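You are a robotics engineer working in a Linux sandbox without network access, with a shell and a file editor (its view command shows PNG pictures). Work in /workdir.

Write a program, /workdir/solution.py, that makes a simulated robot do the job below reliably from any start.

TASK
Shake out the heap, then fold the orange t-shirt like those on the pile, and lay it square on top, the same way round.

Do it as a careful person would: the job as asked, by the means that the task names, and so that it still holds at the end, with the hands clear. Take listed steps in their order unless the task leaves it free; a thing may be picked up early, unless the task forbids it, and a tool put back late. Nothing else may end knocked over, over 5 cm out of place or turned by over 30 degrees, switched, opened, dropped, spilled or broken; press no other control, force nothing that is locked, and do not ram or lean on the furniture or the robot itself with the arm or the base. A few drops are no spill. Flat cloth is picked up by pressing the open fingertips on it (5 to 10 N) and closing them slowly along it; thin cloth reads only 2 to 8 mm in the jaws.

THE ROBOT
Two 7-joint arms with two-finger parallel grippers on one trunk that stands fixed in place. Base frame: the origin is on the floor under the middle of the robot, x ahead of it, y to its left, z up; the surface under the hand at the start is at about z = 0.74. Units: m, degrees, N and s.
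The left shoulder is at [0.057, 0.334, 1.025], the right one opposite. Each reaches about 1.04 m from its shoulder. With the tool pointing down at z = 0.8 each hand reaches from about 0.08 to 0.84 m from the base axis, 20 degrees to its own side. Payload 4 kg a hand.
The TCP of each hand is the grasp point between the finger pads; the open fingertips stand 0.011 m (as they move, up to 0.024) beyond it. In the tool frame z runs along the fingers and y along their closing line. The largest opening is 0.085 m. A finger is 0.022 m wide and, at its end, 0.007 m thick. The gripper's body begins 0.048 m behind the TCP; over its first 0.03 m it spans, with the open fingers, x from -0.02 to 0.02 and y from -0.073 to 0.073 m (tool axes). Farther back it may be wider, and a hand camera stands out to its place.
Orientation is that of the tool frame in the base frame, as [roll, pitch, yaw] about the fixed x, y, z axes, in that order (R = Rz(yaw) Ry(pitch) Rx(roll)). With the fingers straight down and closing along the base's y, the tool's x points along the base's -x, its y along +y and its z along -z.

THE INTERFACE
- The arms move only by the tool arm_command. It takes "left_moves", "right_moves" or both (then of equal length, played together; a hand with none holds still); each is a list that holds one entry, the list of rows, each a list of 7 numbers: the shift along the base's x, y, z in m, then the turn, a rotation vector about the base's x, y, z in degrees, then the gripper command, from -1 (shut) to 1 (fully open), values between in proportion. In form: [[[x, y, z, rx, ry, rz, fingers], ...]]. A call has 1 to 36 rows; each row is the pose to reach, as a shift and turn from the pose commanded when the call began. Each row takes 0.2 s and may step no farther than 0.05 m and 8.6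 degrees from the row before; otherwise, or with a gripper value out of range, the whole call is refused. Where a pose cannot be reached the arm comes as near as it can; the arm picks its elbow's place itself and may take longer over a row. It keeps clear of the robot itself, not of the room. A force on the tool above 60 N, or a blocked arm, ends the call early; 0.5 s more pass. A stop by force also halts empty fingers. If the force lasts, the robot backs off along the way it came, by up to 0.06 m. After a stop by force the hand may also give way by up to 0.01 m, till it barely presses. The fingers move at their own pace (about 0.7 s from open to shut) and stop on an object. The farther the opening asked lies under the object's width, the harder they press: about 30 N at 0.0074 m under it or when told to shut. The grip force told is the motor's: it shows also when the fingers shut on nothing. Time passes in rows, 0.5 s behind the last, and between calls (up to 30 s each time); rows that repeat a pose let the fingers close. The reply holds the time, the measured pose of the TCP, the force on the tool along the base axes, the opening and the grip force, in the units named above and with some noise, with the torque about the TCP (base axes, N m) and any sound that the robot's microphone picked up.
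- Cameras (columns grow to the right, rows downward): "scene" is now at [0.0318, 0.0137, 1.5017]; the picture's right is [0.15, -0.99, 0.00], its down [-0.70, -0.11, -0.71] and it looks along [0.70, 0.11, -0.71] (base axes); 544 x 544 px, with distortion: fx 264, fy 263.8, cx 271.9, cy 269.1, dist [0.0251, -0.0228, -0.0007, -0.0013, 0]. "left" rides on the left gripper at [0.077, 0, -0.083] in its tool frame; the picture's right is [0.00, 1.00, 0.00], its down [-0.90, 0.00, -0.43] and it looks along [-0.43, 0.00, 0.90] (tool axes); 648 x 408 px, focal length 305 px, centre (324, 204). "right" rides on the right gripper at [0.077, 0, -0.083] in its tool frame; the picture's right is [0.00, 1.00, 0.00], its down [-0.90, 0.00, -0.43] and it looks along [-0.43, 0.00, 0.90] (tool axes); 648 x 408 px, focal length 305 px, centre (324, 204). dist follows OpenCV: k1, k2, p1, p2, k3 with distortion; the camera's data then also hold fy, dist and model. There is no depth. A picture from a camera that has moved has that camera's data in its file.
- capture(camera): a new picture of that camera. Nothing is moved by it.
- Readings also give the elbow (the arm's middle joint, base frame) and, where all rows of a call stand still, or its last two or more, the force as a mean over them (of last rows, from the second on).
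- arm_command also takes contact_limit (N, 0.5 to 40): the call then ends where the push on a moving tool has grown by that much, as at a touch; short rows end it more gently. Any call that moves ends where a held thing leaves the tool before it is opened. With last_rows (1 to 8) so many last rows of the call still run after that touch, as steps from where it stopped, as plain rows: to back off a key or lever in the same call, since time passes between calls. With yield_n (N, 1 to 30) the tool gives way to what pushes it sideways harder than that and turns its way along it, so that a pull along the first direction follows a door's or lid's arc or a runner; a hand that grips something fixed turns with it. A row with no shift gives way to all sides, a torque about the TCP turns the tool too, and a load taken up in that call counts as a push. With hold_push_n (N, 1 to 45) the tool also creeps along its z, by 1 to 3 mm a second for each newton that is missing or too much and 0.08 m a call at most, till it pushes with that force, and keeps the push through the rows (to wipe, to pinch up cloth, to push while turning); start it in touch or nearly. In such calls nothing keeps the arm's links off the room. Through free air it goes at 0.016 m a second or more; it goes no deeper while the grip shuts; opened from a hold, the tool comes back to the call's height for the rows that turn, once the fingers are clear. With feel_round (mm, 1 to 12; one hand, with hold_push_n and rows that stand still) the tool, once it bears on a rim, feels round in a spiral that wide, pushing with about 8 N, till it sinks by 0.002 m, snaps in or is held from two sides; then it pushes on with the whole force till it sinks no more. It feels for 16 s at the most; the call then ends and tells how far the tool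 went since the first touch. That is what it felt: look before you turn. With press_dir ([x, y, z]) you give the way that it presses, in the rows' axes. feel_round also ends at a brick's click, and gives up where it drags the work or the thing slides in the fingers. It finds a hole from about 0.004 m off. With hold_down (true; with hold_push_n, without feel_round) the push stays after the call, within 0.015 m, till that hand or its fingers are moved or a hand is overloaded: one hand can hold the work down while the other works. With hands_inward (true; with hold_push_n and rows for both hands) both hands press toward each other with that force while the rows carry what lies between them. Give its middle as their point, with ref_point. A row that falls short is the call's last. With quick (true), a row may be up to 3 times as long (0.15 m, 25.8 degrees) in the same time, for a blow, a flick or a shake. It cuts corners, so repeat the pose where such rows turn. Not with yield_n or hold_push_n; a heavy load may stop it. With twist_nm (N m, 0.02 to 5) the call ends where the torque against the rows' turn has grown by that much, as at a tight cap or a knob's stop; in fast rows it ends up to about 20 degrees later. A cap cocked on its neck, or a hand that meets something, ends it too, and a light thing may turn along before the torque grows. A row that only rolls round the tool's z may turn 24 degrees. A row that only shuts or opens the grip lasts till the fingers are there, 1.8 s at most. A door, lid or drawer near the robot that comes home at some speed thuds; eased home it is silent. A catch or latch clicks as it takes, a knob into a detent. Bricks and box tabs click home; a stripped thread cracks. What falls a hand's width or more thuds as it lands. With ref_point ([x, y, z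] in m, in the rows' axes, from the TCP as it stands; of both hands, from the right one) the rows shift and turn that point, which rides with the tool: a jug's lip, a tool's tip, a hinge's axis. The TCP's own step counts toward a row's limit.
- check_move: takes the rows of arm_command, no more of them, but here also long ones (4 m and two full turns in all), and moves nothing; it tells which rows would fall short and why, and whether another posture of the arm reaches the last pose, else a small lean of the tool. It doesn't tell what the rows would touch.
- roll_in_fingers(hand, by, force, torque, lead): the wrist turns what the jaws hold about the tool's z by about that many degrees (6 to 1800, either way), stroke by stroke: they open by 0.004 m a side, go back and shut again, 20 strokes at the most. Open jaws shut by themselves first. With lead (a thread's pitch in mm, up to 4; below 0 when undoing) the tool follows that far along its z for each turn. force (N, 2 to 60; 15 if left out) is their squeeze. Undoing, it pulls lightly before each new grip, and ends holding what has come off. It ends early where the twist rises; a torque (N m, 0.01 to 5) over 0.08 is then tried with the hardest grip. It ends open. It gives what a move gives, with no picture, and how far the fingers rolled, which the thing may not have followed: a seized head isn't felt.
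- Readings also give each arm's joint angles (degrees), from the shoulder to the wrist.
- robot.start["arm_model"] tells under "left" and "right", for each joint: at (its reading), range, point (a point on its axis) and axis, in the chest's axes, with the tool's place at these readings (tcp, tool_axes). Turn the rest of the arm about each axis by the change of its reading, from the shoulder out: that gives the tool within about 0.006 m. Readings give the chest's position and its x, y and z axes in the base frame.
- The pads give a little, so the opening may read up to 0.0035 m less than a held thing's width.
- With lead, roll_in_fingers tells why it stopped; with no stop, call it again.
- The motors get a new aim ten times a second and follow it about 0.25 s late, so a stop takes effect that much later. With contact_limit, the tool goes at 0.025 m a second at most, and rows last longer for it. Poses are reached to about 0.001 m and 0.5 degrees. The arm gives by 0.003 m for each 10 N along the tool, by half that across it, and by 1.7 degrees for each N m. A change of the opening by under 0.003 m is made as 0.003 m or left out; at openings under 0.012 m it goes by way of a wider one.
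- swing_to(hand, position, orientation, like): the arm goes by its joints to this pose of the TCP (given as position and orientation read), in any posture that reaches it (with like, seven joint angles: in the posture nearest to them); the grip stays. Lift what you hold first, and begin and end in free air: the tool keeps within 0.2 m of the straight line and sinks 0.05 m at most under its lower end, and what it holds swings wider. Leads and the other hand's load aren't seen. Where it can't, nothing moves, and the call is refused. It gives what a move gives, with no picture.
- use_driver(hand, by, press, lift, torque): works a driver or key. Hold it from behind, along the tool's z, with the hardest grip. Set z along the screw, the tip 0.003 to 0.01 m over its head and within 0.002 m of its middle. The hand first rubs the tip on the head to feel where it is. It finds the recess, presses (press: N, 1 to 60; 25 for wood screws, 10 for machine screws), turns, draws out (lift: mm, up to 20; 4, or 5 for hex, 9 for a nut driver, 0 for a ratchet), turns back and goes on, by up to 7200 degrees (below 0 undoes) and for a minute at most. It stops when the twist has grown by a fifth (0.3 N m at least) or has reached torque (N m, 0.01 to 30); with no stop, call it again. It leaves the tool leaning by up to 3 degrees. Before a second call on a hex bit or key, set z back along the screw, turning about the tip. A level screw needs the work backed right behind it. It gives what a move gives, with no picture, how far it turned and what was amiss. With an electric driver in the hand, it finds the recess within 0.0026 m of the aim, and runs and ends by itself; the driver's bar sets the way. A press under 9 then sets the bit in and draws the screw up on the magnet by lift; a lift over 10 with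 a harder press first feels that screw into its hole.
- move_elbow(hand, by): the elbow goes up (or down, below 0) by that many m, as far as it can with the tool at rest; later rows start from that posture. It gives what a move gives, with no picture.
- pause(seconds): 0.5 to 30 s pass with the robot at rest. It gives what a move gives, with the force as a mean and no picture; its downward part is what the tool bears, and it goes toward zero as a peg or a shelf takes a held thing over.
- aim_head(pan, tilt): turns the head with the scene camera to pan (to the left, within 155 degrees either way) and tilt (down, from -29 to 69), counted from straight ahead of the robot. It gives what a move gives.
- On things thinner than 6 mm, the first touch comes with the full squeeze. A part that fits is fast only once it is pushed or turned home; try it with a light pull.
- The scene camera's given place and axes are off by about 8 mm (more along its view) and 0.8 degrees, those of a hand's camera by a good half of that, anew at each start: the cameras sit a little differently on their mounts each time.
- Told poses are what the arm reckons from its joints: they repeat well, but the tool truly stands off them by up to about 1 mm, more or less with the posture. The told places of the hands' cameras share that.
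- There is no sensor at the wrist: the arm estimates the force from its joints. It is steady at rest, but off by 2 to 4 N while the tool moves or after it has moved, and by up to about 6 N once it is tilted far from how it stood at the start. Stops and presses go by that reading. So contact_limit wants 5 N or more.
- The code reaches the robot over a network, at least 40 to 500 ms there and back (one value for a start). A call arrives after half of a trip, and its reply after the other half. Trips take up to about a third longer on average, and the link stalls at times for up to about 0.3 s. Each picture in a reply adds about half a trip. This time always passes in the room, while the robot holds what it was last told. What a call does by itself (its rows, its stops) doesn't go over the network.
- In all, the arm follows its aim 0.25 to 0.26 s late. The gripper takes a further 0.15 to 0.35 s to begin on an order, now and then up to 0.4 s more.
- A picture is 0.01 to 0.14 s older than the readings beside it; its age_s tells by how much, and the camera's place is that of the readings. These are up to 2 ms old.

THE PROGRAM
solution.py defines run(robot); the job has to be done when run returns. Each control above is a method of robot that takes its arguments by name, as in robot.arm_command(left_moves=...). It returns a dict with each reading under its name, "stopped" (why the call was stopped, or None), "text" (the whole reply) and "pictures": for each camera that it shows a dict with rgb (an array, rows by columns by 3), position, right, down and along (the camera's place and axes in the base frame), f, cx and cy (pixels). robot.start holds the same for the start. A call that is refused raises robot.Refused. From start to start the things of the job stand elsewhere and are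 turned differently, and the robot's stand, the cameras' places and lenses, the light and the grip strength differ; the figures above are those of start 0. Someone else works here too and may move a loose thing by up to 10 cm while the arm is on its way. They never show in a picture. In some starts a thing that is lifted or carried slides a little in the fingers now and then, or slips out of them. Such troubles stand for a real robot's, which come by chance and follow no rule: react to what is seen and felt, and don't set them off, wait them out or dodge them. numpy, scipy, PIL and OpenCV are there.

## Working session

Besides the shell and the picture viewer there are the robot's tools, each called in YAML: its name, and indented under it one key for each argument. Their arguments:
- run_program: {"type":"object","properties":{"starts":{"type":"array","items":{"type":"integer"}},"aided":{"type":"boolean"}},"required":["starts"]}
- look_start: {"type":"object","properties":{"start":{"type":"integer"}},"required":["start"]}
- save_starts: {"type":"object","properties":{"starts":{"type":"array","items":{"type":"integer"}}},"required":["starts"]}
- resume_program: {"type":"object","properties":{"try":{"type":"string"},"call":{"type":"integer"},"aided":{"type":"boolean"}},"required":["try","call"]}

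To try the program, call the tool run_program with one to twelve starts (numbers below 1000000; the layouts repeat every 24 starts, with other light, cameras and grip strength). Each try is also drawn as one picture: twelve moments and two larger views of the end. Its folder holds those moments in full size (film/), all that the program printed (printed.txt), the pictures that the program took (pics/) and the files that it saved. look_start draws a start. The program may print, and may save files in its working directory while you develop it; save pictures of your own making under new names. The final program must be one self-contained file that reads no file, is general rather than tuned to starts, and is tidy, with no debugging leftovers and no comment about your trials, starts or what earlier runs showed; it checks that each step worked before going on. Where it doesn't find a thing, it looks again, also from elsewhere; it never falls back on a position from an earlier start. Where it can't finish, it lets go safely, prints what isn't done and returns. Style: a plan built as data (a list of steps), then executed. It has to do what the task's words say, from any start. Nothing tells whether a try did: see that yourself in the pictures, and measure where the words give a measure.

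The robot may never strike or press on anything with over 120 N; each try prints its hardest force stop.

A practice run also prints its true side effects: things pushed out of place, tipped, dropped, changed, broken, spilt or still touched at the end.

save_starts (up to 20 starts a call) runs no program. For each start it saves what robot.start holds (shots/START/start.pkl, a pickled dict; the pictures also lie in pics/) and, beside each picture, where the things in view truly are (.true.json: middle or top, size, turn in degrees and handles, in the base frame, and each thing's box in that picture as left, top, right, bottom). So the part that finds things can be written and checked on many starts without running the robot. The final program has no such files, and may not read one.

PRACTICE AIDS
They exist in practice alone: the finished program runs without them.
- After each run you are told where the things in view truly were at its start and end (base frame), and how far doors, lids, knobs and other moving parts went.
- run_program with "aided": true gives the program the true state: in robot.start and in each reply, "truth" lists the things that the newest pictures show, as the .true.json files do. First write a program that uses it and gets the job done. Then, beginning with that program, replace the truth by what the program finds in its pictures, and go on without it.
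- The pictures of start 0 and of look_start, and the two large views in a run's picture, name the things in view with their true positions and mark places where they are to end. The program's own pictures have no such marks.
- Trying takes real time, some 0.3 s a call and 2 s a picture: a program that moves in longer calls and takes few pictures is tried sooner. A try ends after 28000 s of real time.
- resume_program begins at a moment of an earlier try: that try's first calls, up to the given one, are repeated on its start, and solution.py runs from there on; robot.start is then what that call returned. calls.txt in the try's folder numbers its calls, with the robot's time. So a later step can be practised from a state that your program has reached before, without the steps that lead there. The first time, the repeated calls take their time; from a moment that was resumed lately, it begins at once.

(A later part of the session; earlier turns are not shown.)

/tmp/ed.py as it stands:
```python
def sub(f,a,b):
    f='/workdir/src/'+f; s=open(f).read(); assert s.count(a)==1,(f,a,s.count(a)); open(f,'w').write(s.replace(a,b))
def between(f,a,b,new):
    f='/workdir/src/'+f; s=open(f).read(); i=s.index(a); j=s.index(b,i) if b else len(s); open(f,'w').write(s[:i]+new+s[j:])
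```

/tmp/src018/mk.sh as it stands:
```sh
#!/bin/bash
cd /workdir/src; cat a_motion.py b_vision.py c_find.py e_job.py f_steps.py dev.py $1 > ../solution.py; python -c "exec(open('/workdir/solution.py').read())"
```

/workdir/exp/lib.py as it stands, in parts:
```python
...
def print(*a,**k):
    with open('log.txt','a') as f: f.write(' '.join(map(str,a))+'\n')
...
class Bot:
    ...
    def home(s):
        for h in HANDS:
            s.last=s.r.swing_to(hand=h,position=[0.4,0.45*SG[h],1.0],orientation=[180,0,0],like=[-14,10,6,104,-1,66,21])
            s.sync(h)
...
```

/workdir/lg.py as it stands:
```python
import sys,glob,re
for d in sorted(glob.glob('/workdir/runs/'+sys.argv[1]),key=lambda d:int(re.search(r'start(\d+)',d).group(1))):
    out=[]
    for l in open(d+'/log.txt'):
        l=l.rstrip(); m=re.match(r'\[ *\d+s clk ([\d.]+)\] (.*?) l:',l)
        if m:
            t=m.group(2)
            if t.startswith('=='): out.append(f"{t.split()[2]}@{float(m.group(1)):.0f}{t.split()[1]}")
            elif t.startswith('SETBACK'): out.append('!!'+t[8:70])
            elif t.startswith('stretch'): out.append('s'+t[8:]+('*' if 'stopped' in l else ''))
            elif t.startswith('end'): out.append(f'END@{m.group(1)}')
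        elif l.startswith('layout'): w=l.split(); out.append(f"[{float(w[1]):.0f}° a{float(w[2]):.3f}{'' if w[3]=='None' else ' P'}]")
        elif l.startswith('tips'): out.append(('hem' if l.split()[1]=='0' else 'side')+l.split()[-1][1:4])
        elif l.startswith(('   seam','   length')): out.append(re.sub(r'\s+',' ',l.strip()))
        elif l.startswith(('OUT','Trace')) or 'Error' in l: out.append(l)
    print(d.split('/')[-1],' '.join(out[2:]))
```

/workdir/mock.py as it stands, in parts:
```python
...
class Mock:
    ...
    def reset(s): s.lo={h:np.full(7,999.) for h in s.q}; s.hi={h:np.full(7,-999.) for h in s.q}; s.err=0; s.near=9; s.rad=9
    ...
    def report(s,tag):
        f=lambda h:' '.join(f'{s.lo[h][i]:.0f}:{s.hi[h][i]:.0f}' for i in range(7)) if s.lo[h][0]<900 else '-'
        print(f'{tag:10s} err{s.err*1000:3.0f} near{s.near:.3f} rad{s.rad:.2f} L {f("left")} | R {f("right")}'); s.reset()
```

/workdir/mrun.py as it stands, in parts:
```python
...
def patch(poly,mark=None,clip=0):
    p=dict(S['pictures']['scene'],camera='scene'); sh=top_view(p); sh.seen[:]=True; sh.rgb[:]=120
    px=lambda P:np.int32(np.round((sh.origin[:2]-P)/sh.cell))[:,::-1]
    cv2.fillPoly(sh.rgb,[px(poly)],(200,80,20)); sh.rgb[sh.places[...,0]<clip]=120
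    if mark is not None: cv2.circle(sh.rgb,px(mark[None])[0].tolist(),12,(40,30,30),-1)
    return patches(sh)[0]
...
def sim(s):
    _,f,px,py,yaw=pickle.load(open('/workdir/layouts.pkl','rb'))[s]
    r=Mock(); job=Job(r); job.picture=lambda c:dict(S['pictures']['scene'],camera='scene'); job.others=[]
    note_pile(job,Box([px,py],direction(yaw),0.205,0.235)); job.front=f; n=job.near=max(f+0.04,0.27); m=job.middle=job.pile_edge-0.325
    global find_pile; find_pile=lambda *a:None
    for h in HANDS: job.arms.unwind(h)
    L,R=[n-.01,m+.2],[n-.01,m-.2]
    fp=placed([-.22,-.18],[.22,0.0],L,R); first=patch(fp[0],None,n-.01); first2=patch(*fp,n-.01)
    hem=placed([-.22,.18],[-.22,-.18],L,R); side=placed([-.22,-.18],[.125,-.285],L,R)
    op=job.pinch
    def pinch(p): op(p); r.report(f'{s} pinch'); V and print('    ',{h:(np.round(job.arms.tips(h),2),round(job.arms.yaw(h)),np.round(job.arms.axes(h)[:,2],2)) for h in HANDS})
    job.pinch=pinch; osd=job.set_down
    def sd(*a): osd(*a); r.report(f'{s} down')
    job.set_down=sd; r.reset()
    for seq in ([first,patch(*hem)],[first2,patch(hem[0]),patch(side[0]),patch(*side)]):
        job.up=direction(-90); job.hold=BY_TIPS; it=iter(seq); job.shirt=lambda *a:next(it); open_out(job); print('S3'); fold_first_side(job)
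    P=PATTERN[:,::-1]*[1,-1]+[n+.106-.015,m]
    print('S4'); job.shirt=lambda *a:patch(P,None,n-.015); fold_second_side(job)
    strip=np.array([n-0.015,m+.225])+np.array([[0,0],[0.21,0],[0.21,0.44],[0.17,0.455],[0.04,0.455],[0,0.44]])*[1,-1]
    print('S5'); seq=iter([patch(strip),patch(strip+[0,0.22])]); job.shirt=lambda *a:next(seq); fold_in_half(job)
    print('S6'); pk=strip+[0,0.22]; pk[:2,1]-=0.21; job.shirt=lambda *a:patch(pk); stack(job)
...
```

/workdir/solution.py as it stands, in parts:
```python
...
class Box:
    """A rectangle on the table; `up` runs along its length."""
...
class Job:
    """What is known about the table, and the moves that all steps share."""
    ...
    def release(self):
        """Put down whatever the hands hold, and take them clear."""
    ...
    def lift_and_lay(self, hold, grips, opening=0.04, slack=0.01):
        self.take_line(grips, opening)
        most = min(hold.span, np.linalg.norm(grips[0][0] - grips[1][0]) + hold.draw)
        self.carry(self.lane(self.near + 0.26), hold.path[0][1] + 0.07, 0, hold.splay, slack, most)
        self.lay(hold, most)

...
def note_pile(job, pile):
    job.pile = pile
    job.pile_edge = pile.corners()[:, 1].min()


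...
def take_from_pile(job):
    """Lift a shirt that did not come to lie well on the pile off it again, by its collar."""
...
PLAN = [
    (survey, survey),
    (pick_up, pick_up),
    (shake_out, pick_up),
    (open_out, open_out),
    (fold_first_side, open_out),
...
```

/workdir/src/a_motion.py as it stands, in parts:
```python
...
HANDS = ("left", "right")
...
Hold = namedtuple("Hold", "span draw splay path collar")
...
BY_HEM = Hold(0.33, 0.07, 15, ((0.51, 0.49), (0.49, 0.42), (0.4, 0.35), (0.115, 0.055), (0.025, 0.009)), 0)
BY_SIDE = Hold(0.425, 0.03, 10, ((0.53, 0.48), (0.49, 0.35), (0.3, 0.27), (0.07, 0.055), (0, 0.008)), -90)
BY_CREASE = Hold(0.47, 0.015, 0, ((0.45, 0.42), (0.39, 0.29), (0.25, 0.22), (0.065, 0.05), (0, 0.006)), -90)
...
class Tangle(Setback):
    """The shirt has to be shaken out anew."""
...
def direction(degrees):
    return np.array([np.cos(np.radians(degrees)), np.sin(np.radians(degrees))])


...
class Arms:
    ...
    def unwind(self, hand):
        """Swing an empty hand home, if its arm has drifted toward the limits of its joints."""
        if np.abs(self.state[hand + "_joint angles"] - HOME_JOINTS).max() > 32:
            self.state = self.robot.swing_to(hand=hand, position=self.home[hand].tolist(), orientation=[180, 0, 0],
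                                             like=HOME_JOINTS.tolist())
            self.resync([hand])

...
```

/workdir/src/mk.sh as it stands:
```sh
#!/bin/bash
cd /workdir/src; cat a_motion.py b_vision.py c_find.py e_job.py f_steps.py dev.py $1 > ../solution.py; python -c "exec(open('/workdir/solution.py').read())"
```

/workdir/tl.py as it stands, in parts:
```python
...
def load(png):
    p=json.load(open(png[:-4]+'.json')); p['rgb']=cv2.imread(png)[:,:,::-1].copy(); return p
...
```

View /workdir/view/a.png

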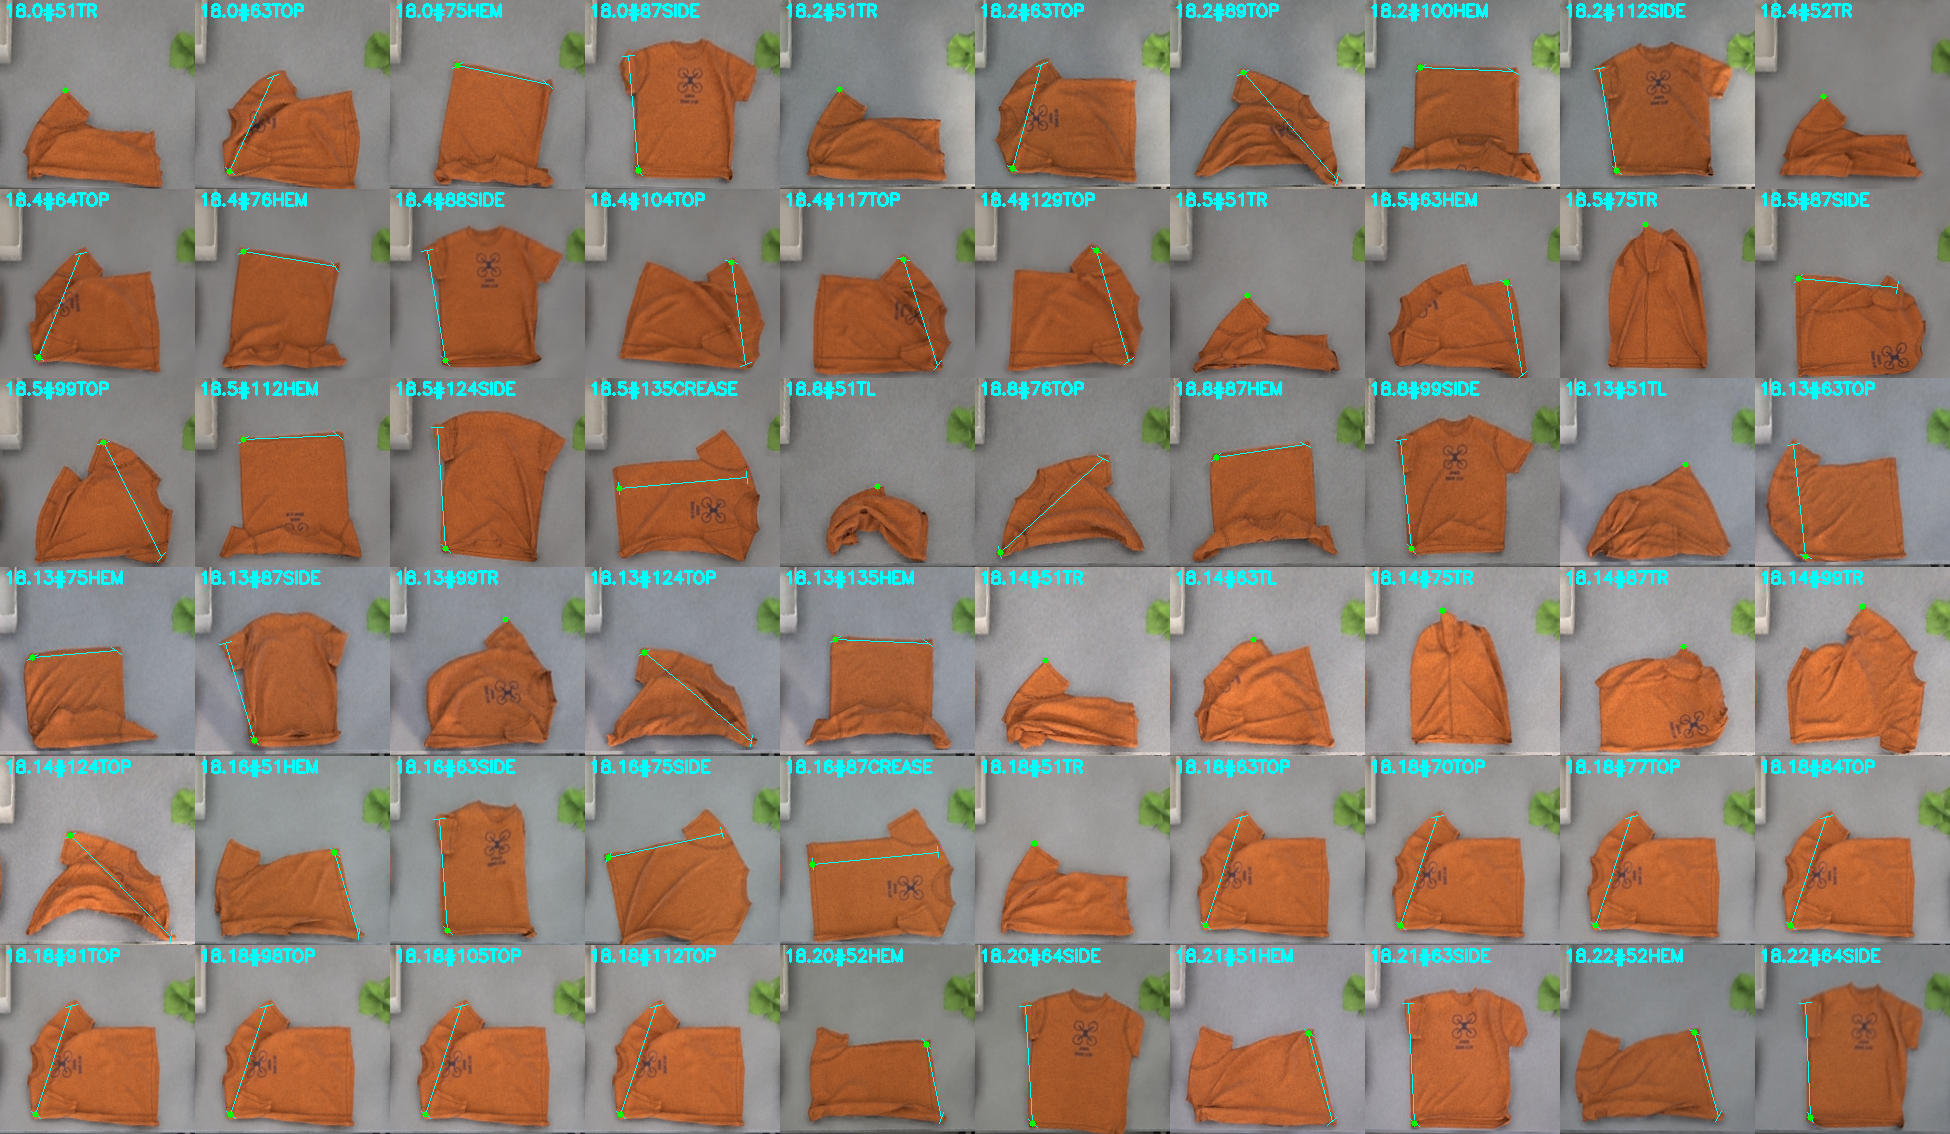

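```bash
cd /workdir; cat > /tmp/e3.py <<'EOF'
exec(open('/tmp/ed.py').read())
sub('a_motion.py','BY_SIDE = Hold(0.425, 0.03,','BY_SIDE = Hold(0.425, 0.025,')
EOF
python /tmp/e3.py; cat > src/t4.py <<'EOF'
_inspect=inspect; _forced=[0]
def inspect(job):
    _inspect(job)
    if job.arms.state['clock']<350 and not _forced[0]:
        _forced[0]=1; raise Tangle('FORCED redo')
PLAN[-1]=(inspect,inspect)
EOF
src/mk.sh t4.py; cat mrun.py | head -30; python -m pyflakes solution.py 2>&1 | head; cat > /tmp/v11.py <<'EOF'
exec(open('/workdir/mrun.py').read().split('def sim')[0])
for s in (0,2,5,8,16,21):
    _,f,px,py,yaw=pickle.load(open('/workdir/layouts.pkl','rb'))[s]
    r=Mock(); job=Job(r); job.picture=lambda c:dict(S['pictures']['scene'],camera='scene'); job.others=[]
    note_pile(job,Box([px,py],direction(yaw),0.205,0.235)); job.front=f; n=job.near=max(f+0.055,0.27); m=job.middle=job.pile_edge-0.325
    for h in HANDS: job.arms.unwind(h)
    job.arms.home['right'][1]=min(m-.32,-.45); r.reset(); P=lambda x,y:np.array([n+x,m+y]); d=direction
    take_from_pile(job); r.report(f'{s} pile'); job.release(); r.reset()
    for name,hold,g in (('sideH',BY_SIDE,[(P(0.03,.15),d(45)),(P(0.43,.2),d(97))]),('crease',BY_CREASE,[(P(.27,.21),d(0)),(P(.29,-.23),d(0))])):
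        try: job.lift_and_lay(hold,g); r.report(f'{s} {name}')
        except Setback as e: print(s,name,'SETBACK',e); job.release(); r.reset()
EOF
cd /tmp && python /tmp/v11.py 2>&1 | tail -30
```

```text
import sys,pickle; sys.path.insert(0,'/workdir')
from mock import *
import os; os.chdir('/tmp')
exec(open('/workdir/solution.py').read())
V=len(sys.argv)>2
def log(*a):
    if V: print('     ',*a)
note=snap=truth=budget=lambda *a:None
def patch(poly,mark=None,clip=0):
    p=dict(S['pictures']['scene'],camera='scene'); sh=top_view(p); sh.seen[:]=True; sh.rgb[:]=120
    px=lambda P:np.int32(np.round((sh.origin[:2]-P)/sh.cell))[:,::-1]
    cv2.fillPoly(sh.rgb,[px(poly)],(200,80,20)); sh.rgb[sh.places[...,0]<clip]=120
    if mark is not None: cv2.circle(sh.rgb,px(mark[None])[0].tolist(),12,(40,30,30),-1)
    return patches(sh)[0]
def placed(a,b,A,B,pat=PATTERN):
    "pattern with its points a,b on the line A,B (middles together)"
    a,b,A,B=map(np.array,(a,b,A,B)); t=np.radians(heading(B-A)-heading(b-a)); R=np.array([[np.cos(t),-np.sin(t)],[np.sin(t),np.cos(t)]])
    f=lambda P:(P-(a+b)/2)@R.T+(A+B)/2
    return f(pat),f(PRINT)
def sim(s):
    _,f,px,py,yaw=pickle.load(open('/workdir/layouts.pkl','rb'))[s]
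    r=Mock(); job=Job(r); job.picture=lambda c:dict(S['pictures']['scene'],camera='scene'); job.others=[]
    note_pile(job,Box([px,py],direction(yaw),0.205,0.235)); job.front=f; n=job.near=max(f+0.04,0.27); m=job.middle=job.pile_edge-0.325
    global find_pile; find_pile=lambda *a:None
    for h in HANDS: job.arms.unwind(h)
    L,R=[n-.01,m+.2],[n-.01,m-.2]
    fp=placed([-.22,-.18],[.22,0.0],L,R); first=patch(fp[0],None,n-.01); first2=patch(*fp,n-.01)
    hem=placed([-.22,.18],[-.22,-.18],L,R); side=placed([-.22,-.18],[.125,-.285],L,R)
    op=job.pinch
    def pinch(p): op(p); r.report(f'{s} pinch'); V and print('    ',{h:(np.round(job.arms.tips(h),2),round(job.arms.yaw(h)),np.round(job.arms.axes(h)[:,2],2)) for h in HANDS})
python3.13: No module named pyflakes
0 pile     err  0 near0.573 rad0.34 L -47:-28 25:53 -62:-46 48:88 29:43 58:99 -41:-17 | R -52:-52 34:34 -63:-63 82:82 30:30 82:82 -11:-11
0 sideH    err  0 near0.069 rad0.24 L -59:11 30:68 -100:-49 34:133 30:84 47:105 -48:114 | R -67:26 21:77 -84:-33 33:140 15:63 13:101 -123:-16
0 crease   err  0 near0.236 rad0.26 L -57:5 39:75 -92:-68 34:129 39:73 56:110 -20:59 | R -64:-16 40:79 -103:-78 33:138 42:80 69:112 -21:68
2 pile     err  0 near0.572 rad0.34 L -48:-14 22:52 -71:-50 56:96 28:47 55:97 -40:-15 | R -59:-52 34:38 -63:-62 74:82 30:33 82:86 -11:0
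2 sideH    err  0 near0.085 rad0.16 L -58:31 30:62 -96:-49 36:123 29:81 51:106 -56:104 | R -95:15 16:75 -74:-34 33:139 5:49 19:100 -91:-4
2 crease   err  0 near0.231 rad0.19 L -56:18 38:75 -91:-66 35:117 38:69 57:107 -29:48 | R -92:-27 36:75 -102:-68 35:139 38:80 65:109 -3:78
5 pile     err  0 near0.572 rad0.34 L -59:-33 15:47 -77:-49 64:105 20:46 50:93 -38:-12 | R -52:-52 34:34 -63:-63 82:82 30:30 82:82 -11:-11
5 sideH    err  0 near0.120 rad0.19 L -60:16 19:70 -113:-45 34:139 29:85 36:110 -59:112 | R -55:30 9:75 -73:-33 34:139 -3:56 21:98 -124:-16
5 crease   err  0 near0.236 rad0.19 L -58:0 36:74 -107:-75 36:140 45:79 62:109 -39:57 | R -63:-16 32:71 -100:-71 34:139 36:71 59:108 -17:66
8 pile     err  0 near0.573 rad0.34 L -48:-31 27:55 -60:-46 45:85 30:43 59:100 -38:-16 | R -52:-52 34:34 -63:-63 82:82 30:30 82:82 -11:-11
8 sideH    err  0 near0.063 rad0.25 L -60:7 29:68 -102:-49 34:136 30:84 45:106 -46:116 | R -63:30 21:78 -85:-33 33:140 15:66 14:101 -130:-16
8 crease   err  0 near0.236 rad0.27 L -57:0 39:75 -93:-69 34:131 39:75 55:109 -19:60 | R -62:-14 40:80 -103:-79 35:140 44:81 68:112 -23:65
16 pile    err  0 near0.572 rad0.34 L -47:-6 27:55 -62:-46 44:87 30:43 60:100 -54:-17 | R -61:-52 34:41 -63:-61 69:82 30:35 82:88 -11:6
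16 sideH   err  0 near0.059 rad0.19 L -55:36 31:62 -88:-49 34:117 29:75 50:104 -52:102 | R -95:10 21:75 -73:-39 34:131 11:49 28:101 -86:1
16 crease  err  0 near0.201 rad0.22 L -54:24 34:76 -82:-61 34:111 33:64 57:99 -21:45 | R -99:-31 38:76 -100:-67 35:136 39:79 65:109 3:83
21 pile    err  0 near0.573 rad0.34 L -47:-19 33:60 -61:-47 33:81 32:44 65:103 -32:-15 | R -52:-52 34:34 -63:-63 82:82 30:30 82:82 -11:-11
21 sideH   err  0 near0.095 rad0.29 L -57:6 33:67 -95:-51 34:126 30:78 49:108 -40:116 | R -62:20 27:81 -82:-40 33:133 21:62 22:94 -108:-14
21 crease  err  0 near0.236 rad0.32 L -54:4 35:76 -83:-63 34:122 34:69 54:100 -14:59 | R -61:-14 41:80 -98:-76 34:133 41:78 66:109 -20:67
```

run_program:
  starts: [1,3,6,7,9,10,11,12,15,17,19,23]
  aided: true

```text
start 1: the program ran to its end; ended at 353 s after 130 calls; force stops 0; side effects: none; picture: runs/019_start1/film.png
truly, at the start (base frame, m): orange t-shirt middle [0.547, -0.139, 0.772], its own corners (two of the hem, then the upper outer ends) [[0.596, -0.178, 0.742], [0.544, -0.122, 0.741], [0.545, -0.027, 0.747], [0.609, -0.096, 0.753]], the middle of its top edge [0.545, -0.018, 0.744], 19% lying open; folded orange t-shirt middle [0.436, 0.19, 0.771], turned -84.0 degrees; folded orange t-shirt middle [0.448, 0.199, 0.75], turned -86.0 degrees
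truly, at the end (base frame, m): orange t-shirt middle [0.414, 0.183, 0.794], its own corners (two of the hem, then the upper outer ends) [[0.509, 0.26, 0.794], [0.512, 0.102, 0.792], [0.462, 0.213, 0.786], [0.477, 0.177, 0.796]], the middle of its top edge [0.542, 0.185, 0.783], 30% lying open; green towel middle [0.676, -0.648, 0.758], its own corners [[0.581, -0.633, 0.741], [0.6, -0.711, 0.741], [0.771, -0.631, 0.741], [0.657, -0.507, 0.744]], 31% lying open; spare battery middle [0.55, -0.821, 0.769], turned -78.0 degrees; folded orange t-shirt middle [0.436, 0.19, 0.771], turned -84.0 degrees; blue case middle [0.395, -0.765, 0.755], turned -90.0 degrees; folded orange t-shirt middle [0.448, 0.199, 0.75], turned -86.0 degrees; smoke stopper middle [0.635, -0.817, 0.763], turned -86.0 degrees; propeller tool middle [0.55, -0.893, 0.765], turned -102.0 degrees; action camera middle [0.635, -0.887, 0.761], turned -94.0 degrees
truly, parts that move: light switch rocker turns from -7 (shut) to 7 (open) degrees: 7 at the start, 7 to 7 on the way, 7 at the end

start 3: the program ran to its end; ended at 491 s after 213 calls; force stops 0; side effects: none; picture: runs/019_start3/film.png
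truly, at the start (base frame, m): orange t-shirt middle [0.444, -0.013, 0.772], its own corners (two of the hem, then the upper outer ends) [[0.465, -0.071, 0.742], [0.45, 0.003, 0.741], [0.5, 0.084, 0.747], [0.519, -0.008, 0.753]], the middle of its top edge [0.505, 0.092, 0.744], 19% lying open; folded orange t-shirt middle [0.428, 0.317, 0.771], turned -84.0 degrees; folded orange t-shirt middle [0.44, 0.325, 0.75], turned -87.0 degrees; white basket middle [0.72, 0.32, 0.77], turned -90.0 degrees; light switch rocker middle [0.886, 0.35, 1.193], turned to 7.0 degrees (shut -7.0, open 7.0)
truly, at the end (base frame, m): orange t-shirt middle [0.467, -0.117, 0.748], its own corners (two of the hem, then the upper outer ends) [[0.252, 0.031, 0.781], [0.279, -0.283, 0.761], [0.642, -0.254, 0.753], [0.515, 0.016, 0.741]], the middle of its top edge [0.668, -0.111, 0.742], 70% lying open; folded orange t-shirt middle [0.428, 0.317, 0.771], turned -84.0 degrees; green towel middle [0.626, -0.498, 0.758], its own corners [[0.531, -0.483, 0.741], [0.55, -0.561, 0.741], [0.721, -0.481, 0.741], [0.608, -0.357, 0.744]], 31% lying open; folded orange t-shirt middle [0.44, 0.325, 0.75], turned -87.0 degrees; spare battery middle [0.5, -0.671, 0.769], turned -78.0 degrees; smoke stopper middle [0.585, -0.667, 0.763], turned -86.0 degrees; white basket middle [0.72, 0.32, 0.77], turned -90.0 degrees; blue case middle [0.345, -0.615, 0.755], turned -90.0 degrees; propeller tool middle [0.5, -0.743, 0.765], turned -102.0 degrees; action camera middle [0.585, -0.737, 0.761], turned -94.0 degrees; light switch rocker middle [0.886, 0.35, 1.193], turned to 7.0 degrees (shut -7.0, open 7.0)
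truly, parts that move: light switch rocker turns from -7 (shut) to 7 (open) degrees: 7 at the start, 7 to 7 on the way, 7 at the end

start 6: the program ran to its end; ended at 365 s after 141 calls; force stops 0; side effects: none; picture: runs/019_start6/film.png
truly, at the start (base frame, m): orange t-shirt middle [0.548, 0.036, 0.772], its own corners (two of the hem, then the upper outer ends) [[0.567, -0.022, 0.742], [0.554, 0.052, 0.741], [0.607, 0.132, 0.747], [0.623, 0.038, 0.753]], the middle of its top edge [0.612, 0.139, 0.744], 19% lying open; folded orange t-shirt middle [0.515, 0.321, 0.771], turned -93.0 degrees; folded orange t-shirt middle [0.524, 0.322, 0.75], turned -95.0 degrees
truly, at the end (base frame, m): orange t-shirt middle [0.508, 0.325, 0.794], its own corners (two of the hem, then the upper outer ends) [[0.594, 0.399, 0.783], [0.599, 0.243, 0.785], [0.544, 0.339, 0.788], [0.565, 0.305, 0.806]], the middle of its top edge [0.636, 0.306, 0.779], 31% lying open; folded orange t-shirt middle [0.515, 0.321, 0.771], turned -93.0 degrees; folded orange t-shirt middle [0.524, 0.322, 0.75], turned -95.0 degrees; blue case middle [0.445, -0.615, 0.755], turned -90.0 degrees; green towel middle [0.726, -0.498, 0.758], its own corners [[0.632, -0.483, 0.741], [0.651, -0.561, 0.741], [0.822, -0.48, 0.741], [0.708, -0.357, 0.744]], 31% lying open; spare battery middle [0.6, -0.671, 0.769], turned -78.0 degrees; smoke stopper middle [0.685, -0.667, 0.763], turned -86.0 degrees; propeller tool middle [0.6, -0.743, 0.765], turned -102.0 degrees; action camera middle [0.685, -0.737, 0.761], turned -94.0 degrees; white basket middle [0.82, 0.32, 0.77], turned -90.0 degrees
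truly, parts that move: light switch rocker turns from -7 (shut) to 7 (open) degrees: 7 at the start, 7 to 7 on the way, 7 at the end

start 7: the program ran to its end; ended at 474 s after 199 calls; force stops 0; side effects: none; picture: runs/019_start7/film.png
truly, at the start (base frame, m): orange t-shirt middle [0.628, -0.154, 0.772], its own corners (two of the hem, then the upper outer ends) [[0.654, -0.211, 0.742], [0.633, -0.138, 0.741], [0.677, -0.053, 0.747], [0.703, -0.144, 0.753]], the middle of its top edge [0.681, -0.045, 0.744], 19% lying open; folded orange t-shirt middle [0.48, 0.192, 0.771], turned -93.0 degrees; folded orange t-shirt middle [0.489, 0.192, 0.75], turned -96.0 degrees; white basket middle [0.82, 0.17, 0.77], turned -90.0 degrees
truly, at the end (base frame, m): orange t-shirt middle [0.399, -0.256, 0.752], its own corners (two of the hem, then the upper outer ends) [[0.586, -0.277, 0.744], [0.366, -0.433, 0.749], [0.455, -0.295, 0.754], [0.325, -0.007, 0.744]], the middle of its top edge [0.414, -0.125, 0.741], 42% lying open; green towel middle [0.726, -0.648, 0.758], its own corners [[0.632, -0.633, 0.741], [0.651, -0.711, 0.741], [0.822, -0.63, 0.741], [0.708, -0.507, 0.744]], 31% lying open; folded orange t-shirt middle [0.447, 0.195, 0.771], turned -93.0 degrees; blue case middle [0.445, -0.765, 0.755], turned -90.0 degrees; folded orange t-shirt middle [0.463, 0.194, 0.75], turned -96.0 degrees; spare battery middle [0.6, -0.821, 0.769], turned -78.0 degrees; smoke stopper middle [0.685, -0.817, 0.763], turned -86.0 degrees; propeller tool middle [0.6, -0.893, 0.765], turned -102.0 degrees
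truly, parts that move: light switch rocker turns from -7 (shut) to 7 (open) degrees: 7 at the start, 7 to 7 on the way, 7 at the end

start 9: the program ran to its end; ended at 433 s after 193 calls; force stops 0; side effects: none; picture: runs/019_start9/film.png
truly, at the start (base frame, m): orange t-shirt middle [0.459, 0.018, 0.772], its own corners (two of the hem, then the upper outer ends) [[0.491, -0.035, 0.742], [0.462, 0.035, 0.741], [0.495, 0.124, 0.747], [0.532, 0.037, 0.753]], the middle of its top edge [0.498, 0.133, 0.744], 19% lying open; folded orange t-shirt middle [0.449, 0.339, 0.771], turned -99.0 degrees; folded orange t-shirt middle [0.458, 0.334, 0.75], turned -101.0 degrees; white basket middle [0.77, 0.32, 0.77], turned -90.0 degrees; green towel middle [0.676, -0.498, 0.758], its own corners [[0.581, -0.483, 0.741], [0.6, -0.561, 0.741], [0.771, -0.481, 0.741], [0.657, -0.357, 0.744]], 31% lying open
truly, at the end (base frame, m): orange t-shirt middle [0.439, 0.334, 0.794], its own corners (two of the hem, then the upper outer ends) [[0.541, 0.363, 0.798], [0.528, 0.254, 0.795], [0.494, 0.359, 0.792], [0.475, 0.293, 0.806]], the middle of its top edge [0.558, 0.316, 0.784], 28% lying open; folded orange t-shirt middle [0.448, 0.339, 0.771], turned -99.0 degrees; folded orange t-shirt middle [0.458, 0.334, 0.75], turned -101.0 degrees; green towel middle [0.676, -0.498, 0.758], its own corners [[0.581, -0.483, 0.741], [0.6, -0.561, 0.741], [0.771, -0.481, 0.741], [0.657, -0.357, 0.744]], 31% lying open; spare battery middle [0.55, -0.671, 0.769], turned -78.0 degrees; blue case middle [0.395, -0.615, 0.755], turned -90.0 degrees; smoke stopper middle [0.635, -0.667, 0.763], turned -86.0 degrees; propeller tool middle [0.55, -0.743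, 0.765], turned -102.0 degrees; white basket middle [0.77, 0.32, 0.77], turned -90.0 degrees; action camera middle [0.635, -0.737, 0.761], turned -94.0 degrees
truly, parts that move: light switch rocker turns from -7 (shut) to 7 (open) degrees: 7 at the start, 7 to 7 on the way, 7 at the end

start 10: the program ran to its end; ended at 398 s after 166 calls; force stops 0; side effects: none; picture: runs/019_start10/film.png
truly, at the start (base frame, m): orange t-shirt middle [0.655, -0.059, 0.772], its own corners (two of the hem, then the upper outer ends) [[0.703, -0.097, 0.742], [0.651, -0.042, 0.741], [0.651, 0.054, 0.747], [0.716, -0.015, 0.753]], the middle of its top edge [0.651, 0.063, 0.744], 19% lying open; folded orange t-shirt middle [0.57, 0.283, 0.771], turned -80.0 degrees; folded orange t-shirt middle [0.582, 0.295, 0.75], turned -82.0 degrees
truly, at the end (base frame, m): orange t-shirt middle [0.549, 0.273, 0.795], its own corners (two of the hem, then the upper outer ends) [[0.655, 0.372, 0.784], [0.652, 0.232, 0.809], [0.582, 0.293, 0.787], [0.604, 0.257, 0.801]], the middle of its top edge [0.666, 0.278, 0.785], 28% lying open; folded orange t-shirt middle [0.57, 0.283, 0.771], turned -80.0 degrees; folded orange t-shirt middle [0.582, 0.295, 0.75], turned -82.0 degrees; blue case middle [0.495, -0.665, 0.755], turned -90.0 degrees; spare battery middle [0.65, -0.721, 0.769], turned -78.0 degrees; green towel middle [0.776, -0.548, 0.758], its own corners [[0.682, -0.533, 0.741], [0.701, -0.611, 0.741], [0.872, -0.53, 0.741], [0.758, -0.407, 0.744]], 31% lying open; smoke stopper middle [0.735, -0.717, 0.763], turned -86.0 degrees; propeller tool middle [0.65, -0.793, 0.765], turned -102.0 degrees
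truly, parts that move: light switch rocker turns from -7 (shut) to 7 (open) degrees: 7 at the start, 7 to 7 on the way, 7 at the end

start 11: the program ran to its end; ended at 501 s after 217 calls; force stops 0; side effects: none; picture: runs/019_start11/film.png
truly, at the start (base frame, m): orange t-shirt middle [0.595, -0.015, 0.772], its own corners (two of the hem, then the upper outer ends) [[0.627, -0.068, 0.742], [0.598, 0.002, 0.741], [0.631, 0.092, 0.747], [0.668, 0.004, 0.753]], the middle of its top edge [0.634, 0.1, 0.744], 19% lying open; folded orange t-shirt middle [0.53, 0.339, 0.771], turned -96.0 degrees; folded orange t-shirt middle [0.54, 0.336, 0.75], turned -99.0 degrees; white basket middle [0.82, 0.32, 0.77], turned -90.0 degrees
truly, at the end (base frame, m): orange t-shirt middle [0.503, -0.104, 0.744], its own corners (two of the hem, then the upper outer ends) [[0.289, 0.111, 0.757], [0.621, 0.169, 0.742], [0.693, -0.181, 0.747], [0.298, -0.269, 0.751]], the middle of its top edge [0.542, -0.314, 0.744], 90% lying open; folded orange t-shirt middle [0.53, 0.339, 0.771], turned -96.0 degrees; folded orange t-shirt middle [0.54, 0.336, 0.75], turned -99.0 degrees; blue case middle [0.445, -0.615, 0.755], turned -90.0 degrees; green towel middle [0.726, -0.498, 0.758], its own corners [[0.631, -0.483, 0.741], [0.65, -0.561, 0.741], [0.821, -0.481, 0.741], [0.707, -0.357, 0.744]], 31% lying open; spare battery middle [0.6, -0.671, 0.769], turned -78.0 degrees; smoke stopper middle [0.685, -0.667, 0.763], turned -86.0 degrees; propeller tool middle [0.6, -0.743, 0.765], turned -102.0 degrees; action camera middle [0.685, -0.737, 0.761], turned -94.0 degrees; white basket middle [0.82, 0.32, 0.77], turned -90.0 degrees
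truly, parts that move: light switch rocker turns from -7 (shut) to 7 (open) degrees: 7 at the start, 7 to 7 on the way, 7 at the end

start 12: the program ran to its end; ended at 484 s after 206 calls; force stops 0; side effects: none; picture: runs/019_start12/film.png
truly, at the start (base frame, m): orange t-shirt middle [0.454, -0.047, 0.772], its own corners (two of the hem, then the upper outer ends) [[0.477, -0.104, 0.742], [0.46, -0.03, 0.741], [0.508, 0.052, 0.747], [0.53, -0.04, 0.753]], the middle of its top edge [0.513, 0.06, 0.744], 19% lying open; folded orange t-shirt middle [0.457, 0.299, 0.771], turned -92.0 degrees; folded orange t-shirt middle [0.466, 0.301, 0.75], turned -95.0 degrees
truly, at the end (base frame, m): orange t-shirt middle [0.411, -0.136, 0.748], its own corners (two of the hem, then the upper outer ends) [[0.296, 0.116, 0.745], [0.521, -0.089, 0.751], [0.264, -0.393, 0.752], [0.621, -0.016, 0.744]], the middle of its top edge [0.509, -0.279, 0.742], 57% lying open; folded orange t-shirt middle [0.457, 0.299, 0.771], turned -92.0 degrees; folded orange t-shirt middle [0.466, 0.301, 0.75], turned -95.0 degrees; green towel middle [0.676, -0.548, 0.758], its own corners [[0.582, -0.533, 0.741], [0.601, -0.611, 0.741], [0.772, -0.53, 0.741], [0.658, -0.407, 0.744]], 31% lying open; spare battery middle [0.55, -0.721, 0.769], turned -78.0 degrees; blue case middle [0.395, -0.665, 0.755], turned -90.0 degrees; smoke stopper middle [0.635, -0.717, 0.763], turned -86.0 degrees; white basket middle [0.77, 0.27, 0.77], turned -90.0 degrees; propeller tool middle [0.55, -0.793, 0.765], turned -102.0 degrees; action camera middle [0.635, -0.787, 0.761], turned -94.0 degrees
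truly, parts that move: light switch rocker turns from -7 (shut) to 7 (open) degrees: 7 at the start, 7 to 7 on the way, 7 at the end

start 15: the program ran to its end; ended at 486 s after 188 calls; force stops 0; side effects: none; picture: runs/019_start15/film.png
truly, at the start (base frame, m): orange t-shirt middle [0.513, -0.071, 0.772], its own corners (two of the hem, then the upper outer ends) [[0.532, -0.13, 0.742], [0.52, -0.055, 0.741], [0.574, 0.024, 0.747], [0.589, -0.07, 0.753]], the middle of its top edge [0.579, 0.032, 0.744], 19% lying open; folded orange t-shirt middle [0.432, 0.255, 0.771], turned -78.0 degrees; folded orange t-shirt middle [0.443, 0.268, 0.75], turned -81.0 degrees; white basket middle [0.72, 0.27, 0.77], turned -90.0 degrees
truly, at the end (base frame, m): orange t-shirt middle [0.388, -0.201, 0.745], its own corners (two of the hem, then the upper outer ends) [[0.618, -0.026, 0.744], [0.598, -0.364, 0.742], [0.263, -0.459, 0.752], [0.29, 0.055, 0.742]], the middle of its top edge [0.4, -0.208, 0.746], 70% lying open; green towel middle [0.626, -0.547, 0.757], its own corners [[0.531, -0.533, 0.741], [0.551, -0.611, 0.741], [0.722, -0.53, 0.741], [0.614, -0.401, 0.744]], 31% lying open; folded orange t-shirt middle [0.432, 0.255, 0.771], turned -78.0 degrees; spare battery middle [0.5, -0.721, 0.769], turned -78.0 degrees; folded orange t-shirt middle [0.443, 0.268, 0.75], turned -81.0 degrees; smoke stopper middle [0.585, -0.717, 0.763], turned -86.0 degrees; blue case middle [0.345, -0.665, 0.755], turned -90.0 degrees; propeller tool middle [0.5, -0.793, 0.765], turned -102.0 degrees; action camera middle [0.585, -0.787, 0.761], turned -94.0 degrees; white basket middle [0.72, 0.27, 0.77], turned -90.0 degrees; light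 switch rocker middle [0.885, 0.3, 1.193], turned to 7.0 degrees (shut -7.0, open 7.0)
truly, parts that move: light switch rocker turns from -7 (shut) to 7 (open) degrees: 7 at the start, 7 to 7 on the way, 7 at the end

start 17: the program ran to its end; ended at 487 s after 201 calls; force stops 0; side effects: none; picture: runs/019_start17/film.png
truly, at the start (base frame, m): orange t-shirt middle [0.678, -0.117, 0.772], its own corners (two of the hem, then the upper outer ends) [[0.717, -0.164, 0.742], [0.678, -0.099, 0.741], [0.698, -0.006, 0.747], [0.747, -0.087, 0.753]], the middle of its top edge [0.7, 0.003, 0.744], 19% lying open; folded orange t-shirt middle [0.528, 0.221, 0.771], turned -97.0 degrees; folded orange t-shirt middle [0.538, 0.218, 0.75], turned -100.0 degrees
truly, at the end (base frame, m): orange t-shirt middle [0.473, -0.225, 0.747], its own corners (two of the hem, then the upper outer ends) [[0.68, -0.09, 0.742], [0.377, 0.009, 0.743], [0.579, -0.196, 0.758], [0.583, -0.44, 0.744]], the middle of its top edge [0.407, -0.422, 0.749], 61% lying open; folded orange t-shirt middle [0.528, 0.221, 0.771], turned -97.0 degrees; blue case middle [0.495, -0.715, 0.755], turned -90.0 degrees; folded orange t-shirt middle [0.538, 0.218, 0.75], turned -100.0 degrees; spare battery middle [0.65, -0.771, 0.769], turned -78.0 degrees; green towel middle [0.776, -0.598, 0.758], its own corners [[0.682, -0.583, 0.741], [0.701, -0.661, 0.741], [0.872, -0.58, 0.741], [0.758, -0.457, 0.744]], 31% lying open; smoke stopper middle [0.735, -0.767, 0.763], turned -86.0 degrees; propeller tool middle [0.65, -0.843, 0.765], turned -102.0 degrees
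truly, parts that move: light switch rocker turns from -7 (shut) to 7 (open) degrees: 7 at the start, 7 to 7 on the way, 7 at the end

start 19: the program ran to its end; ended at 478 s after 185 calls; force stops 0; side effects: none; picture: runs/019_start19/film.png
truly, at the start (base frame, m): orange t-shirt middle [0.627, -0.167, 0.772], its own corners (two of the hem, then the upper outer ends) [[0.669, -0.212, 0.742], [0.626, -0.15, 0.741], [0.64, -0.056, 0.747], [0.694, -0.133, 0.753]], the middle of its top edge [0.641, -0.046, 0.744], 19% lying open; folded orange t-shirt middle [0.539, 0.206, 0.771], turned -86.0 degrees; folded orange t-shirt middle [0.55, 0.212, 0.75], turned -89.0 degrees
truly, at the end (base frame, m): orange t-shirt middle [0.381, -0.214, 0.752], its own corners (two of the hem, then the upper outer ends) [[0.355, -0.01, 0.742], [0.488, -0.059, 0.742], [0.476, -0.179, 0.751], [0.51, -0.321, 0.745]], the middle of its top edge [0.351, -0.435, 0.753], 37% lying open; folded orange t-shirt middle [0.539, 0.206, 0.771], turned -86.0 degrees; green towel middle [0.726, -0.648, 0.758], its own corners [[0.632, -0.633, 0.741], [0.651, -0.711, 0.741], [0.822, -0.63, 0.741], [0.708, -0.507, 0.744]], 31% lying open; folded orange t-shirt middle [0.55, 0.212, 0.75], turned -89.0 degrees; blue case middle [0.445, -0.765, 0.755], turned -90.0 degrees; spare battery middle [0.6, -0.821, 0.769], turned -78.0 degrees; smoke stopper middle [0.685, -0.817, 0.763], turned -86.0 degrees
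truly, parts that move: light switch rocker turns from -7 (shut) to 7 (open) degrees: 7 at the start, 7 to 7 on the way, 7 at the end

start 23: the program ran to its end; ended at 501 s after 189 calls; force stops 0; side effects: none; picture: runs/019_start23/film.png
truly, at the start (base frame, m): orange t-shirt middle [0.463, -0.119, 0.772], its own corners (two of the hem, then the upper outer ends) [[0.494, -0.172, 0.742], [0.466, -0.102, 0.741], [0.5, -0.013, 0.747], [0.536, -0.101, 0.753]], the middle of its top edge [0.503, -0.004, 0.744], 19% lying open; folded orange t-shirt middle [0.396, 0.22, 0.771], turned -97.0 degrees; folded orange t-shirt middle [0.406, 0.217, 0.75], turned -100.0 degrees; white basket middle [0.72, 0.22, 0.77], turned -90.0 degrees; light switch rocker middle [0.886, 0.25, 1.193], turned to 7.0 degrees (shut -7.0, open 7.0)
truly, at the end (base frame, m): orange t-shirt middle [0.39, -0.228, 0.748], its own corners (two of the hem, then the upper outer ends) [[0.253, 0.006, 0.742], [0.487, -0.184, 0.768], [0.235, -0.456, 0.749], [0.61, -0.137, 0.741]], the middle of its top edge [0.478, -0.385, 0.742], 59% lying open; green towel middle [0.626, -0.598, 0.758], its own corners [[0.531, -0.583, 0.741], [0.55, -0.661, 0.741], [0.721, -0.581, 0.741], [0.607, -0.457, 0.744]], 31% lying open; spare battery middle [0.5, -0.771, 0.769], turned -78.0 degrees; smoke stopper middle [0.585, -0.767, 0.763], turned -86.0 degrees; folded orange t-shirt middle [0.396, 0.22, 0.771], turned -97.0 degrees; folded orange t-shirt middle [0.406, 0.217, 0.75], turned -100.0 degrees; blue case middle [0.345, -0.715, 0.755], turned -90.0 degrees; propeller tool middle [0.5, -0.843, 0.765], turned -102.0 degrees; action camera middle [0.585, -0.837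, 0.761], turned -94.0 degrees; white basket middle [0.72, 0.22, 0.77], turned -90.0 degrees
truly, parts that move: light switch rocker turns from -7 (shut) to 7 (open) degrees: 7 at the start, 7 to 7 on the way, 7 at the end; door lever turns from 0 (shut) to 40 (open) degrees: -0 at the start, -0 to -0 on the way, -0 at the end
```

```bash
cd /workdir; sed -i "s/elif l.startswith('tips'): .*/elif l.startswith('tips'): out.append({'0':'HEM','-90':'SIDE','180':'TOP'}.get(l.split()[1],'?')+l.split()[-1][1:4])/; s/'   seam','   length'/'   seam','inspect'/" lg.py; python lg.py '019_*'; python vw.py '019_start1,019_start3,019_start6,019_start7,019_start9,019_start10' laid,fold1 10 0.0034; cp view/a.png view/b.png;  python vw.py '019_start11,019_start12,019_start15,019_start17,019_start19,019_start23' laid,fold1 10 0.0034
```

```text
019_start1 shake_out@71#31 s0.459 open_out@129#50 [108° a0.125] HEM.29 s0.330 [0° a0.146 P] SIDE.36 s0.394 [-72° a0.146] SIDE.37 s0.400 [-84° a0.169 P] seam 0.0050 0.4605 0.1814 0.1788 0.1370 fold_first_side@236#87 s0.434 fold_second_side@268#98 fold_in_half@292#106 stack@317#115 inspect@348#127 inspect 0.2160 0.2426 0.0110 0.0221 -0.0244 -0.0028 END@353.0
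019_start3 shake_out@65#32 s0.439* open_out@117#50 [84° a0.092] retrail@117#0 s0.463 [-30° a0.096] TOP.50 [180° a0.128] HEM.31 s0.332 [0° a0.158] retrail@232#0 s0.463 [-90° a0.103] SIDE.37 s0.399 [-78° a0.171] SIDE.39 s0.417 [-84° a0.162 P] TOP.40 s0.442 [-174° a0.140] HEM.32 s0.331 !!#173 the shirt did not come to lie flat pick_up@410#176 shake_out@417#182 s0.462 open_out@462#200 [-126° a0.102 P] HEM.29 s0.316* [0° a0.129 P] OUT OF TIME
019_start6 shake_out@74#32 s0.393* open_out@128#50 [96° a0.107] retrail@128#0 s0.462 [-174° a0.119] HEM.31 s0.331 [0° a0.169] SIDE.37 s0.398 [-78° a0.169 P] seam 0.0038 0.4647 0.1578 0.1610 0.1410 fold_first_side@256#100 s0.411 fold_second_side@288#111 fold_in_half@307#118 stack@330#127 inspect@360#138 inspect 0.2170 0.2457 0.0116 0.0234 -0.0138 0.0030 END@364.5
019_start7 shake_out@65#32 s0.428* open_out@117#50 [96° a0.104] retrail@117#0 s0.460 [-150° a0.096] HEM.30 s0.315* [0° a0.148] SIDE.36 s0.394 [-66° a0.167 P] seam 0.0056 0.4652 0.1759 0.1720 0.1592 fold_first_side@239#100 s0.437 fold_second_side@268#111 fold_in_half@286#118 stack@308#127 inspect@334#138 inspect 0.2326 0.2445 0.0096 0.0295 -0.0267 -0.0130 !!#141 FORCED redo pick_up@342#144 shake_out@352#150 !!#156 the right hand fell short pick_up@385#162 shake_out@394#168 s0.422* open_out@443#186 [126° a0.105] TOP.45 s0.461 [138° a0.076] OUT OF TIME
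019_start9 shake_out@62#32 s0.431* open_out@113#51 [72° a0.071] retrail@113#0 s0.462 [-126° a0.055] retrail@164#0 s0.463 [-24° a0.103 P] TOP.47 [174° a0.131] HEM.31 s0.332 [0° a0.152 P] SIDE.38 s0.409 [-78° a0.166] SIDE.39 s0.416 [-84° a0.165 P] seam 0.0015 0.4780 0.1770 0.1668 0.1397 fold_first_side@336#151 s0.434 fold_second_side@363#162 fold_in_half@380#169 stack@400#178 inspect@429#190 inspect 0.2068 0.2368 0.0100 0.0149 -0.0227 0.0041 END@432.7
019_start10 shake_out@68#32 s0.426* open_out@120#50 [90° a0.100] retrail@120#0 s0.462 [180° a0.127] HEM.31 s0.331 [0° a0.151] SIDE.37 s0.400 [-78° a0.165 P] SIDE.38 s0.415 [-84° a0.165] SIDE.38 s0.406 [-84° a0.161 P] seam 0.0054 0.4790 0.1839 0.1674 0.1474 fold_first_side@303#125 s0.427 fold_second_side@332#136 fold_in_half@348#143 stack@369#152 inspect@394#163 inspect 0.2102 0.2417 0.0086 0.0159 -0.0369 0.0002 END@398.0
019_start11 shake_out@64#32 s0.458 open_out@112#50 [96° a0.128] HEM.29 s0.328 [0° a0.161 P] SIDE.40 s0.424 [-84° a0.177] SIDE.39 s0.423 [-84° a0.172 P] seam 0.0056 0.4812 0.1792 0.1655 0.1455 fold_first_side@206#87 s0.441 fold_second_side@234#98 fold_in_half@250#105 stack@273#114 inspect@297#125 inspect 0.2090 0.2356 0.0074 0.0103 -0.0272 0.0042 !!#128 FORCED redo pick_up@304#131 shake_out@314#137 s0.320* open_out@360#155 [102° a0.088] retrail@360#0 s0.459 [-42° a0.100] TOP.47 [174° a0.126] HEM.32 s0.329 [0° a0.169 P] SIDE.38 s0.411 [-84° a0.169] OUT OF TIME
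019_start12 shake_out@64#32 s0.417* open_out@114#50 [102° a0.127] HEM.31 s0.333 [0° a0.154 P] SIDE.37 s0.403 [-78° a0.165] SIDE.39 s0.421 [-90° a0.159 P] seam 0.0007 0.4613 0.1817 0.1731 0.1387 fold_first_side@206#87 s0.433 fold_second_side@234#98 fold_in_half@250#105 stack@271#114 inspect@299#126 inspect 0.1993 0.2428 0.0111 0.0121 -0.0203 -0.0006 !!#129 FORCED redo pick_up@307#132 shake_out@316#137 s0.458 open_out@364#155 [120° a0.084] HEM.28 s0.329 [0° a0.156 P] SIDE.36 s0.388 [-72° a0.173] retrail@428#0 s0.461 [-48° a0.100] OUT OF TIME
019_start15 shake_out@76#32 s0.457 open_out@132#50 [72° a0.073] retrail@132#0 s0.460 [180° a0.118] HEM.30 s0.325 [0° a0.152] retrail@227#0 s0.460 [-114° a0.093] retrail@289#0 s0.460 [-120° a0.100] TOP.47 [-138° a0.072] retrail@387#0 s0.460 [-30° a0.098 P] TOP.47 [180° a0.121] OUT OF TIME
019_start17 shake_out@65#33 s0.459 open_out@118#51 [102° a0.123] retrail@118#0 s0.459 [-156° a0.091] HEM.23 s0.305 [42° a0.062] TOP.40 s0.448 [-168° a0.120] HEM.31 s0.327 [0° a0.164] SIDE.37 s0.403 [-78° a0.170 P] retrail@301#0 s0.459 [-42° a0.111] TOP.41 s0.457 [-174° a0.136] HEM.31 s0.330 !!#174 the shirt did not come to lie flat pick_up@429#177 shake_out@438#183 s0.459 open_out@487#201 OUT OF TIME
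019_start19 shake_out@66#31 s0.444* open_out@120#49 [90° a0.091] retrail@120#0 s0.463 [-132° a0.075] HEM.27 s0.331 [18° a0.143] TOP.37 s0.419 [180° a0.112] HEM.29 s0.312* [0° a0.160] SIDE.35 s0.381 [-72° a0.162 P] HEM.31 s0.332 [-12° a0.137] TOP.38 s0.430 [180° a0.122] HEM.30 s0.332 !!#158 the shirt did not come to lie flat pick_up@418#161 shake_out@426#167 s0.462 open_out@478#185 OUT OF TIME
019_start23 shake_out@75#33 s0.408* open_out@129#51 [72° a0.079] retrail@129#0 s0.461 [-174° a0.121] HEM.29 s0.298* [0° a0.162] TOP.44 s0.460 [-174° a0.144] HEM.31 s0.315* [0° a0.172] TOP.46 s0.463 [-174° a0.143] HEM.32 s0.331 [-6° a0.167] SIDE.34 s0.370 [-72° a0.170 P] seam 0.0039 0.4481 0.2313 0.1976 0.1527 SIDE.39 s0.420 !!#162 the shirt did not come to lie flat pick_up@440#165 shake_out@449#171 s0.446* open_out@501#189 OUT OF TIME
```

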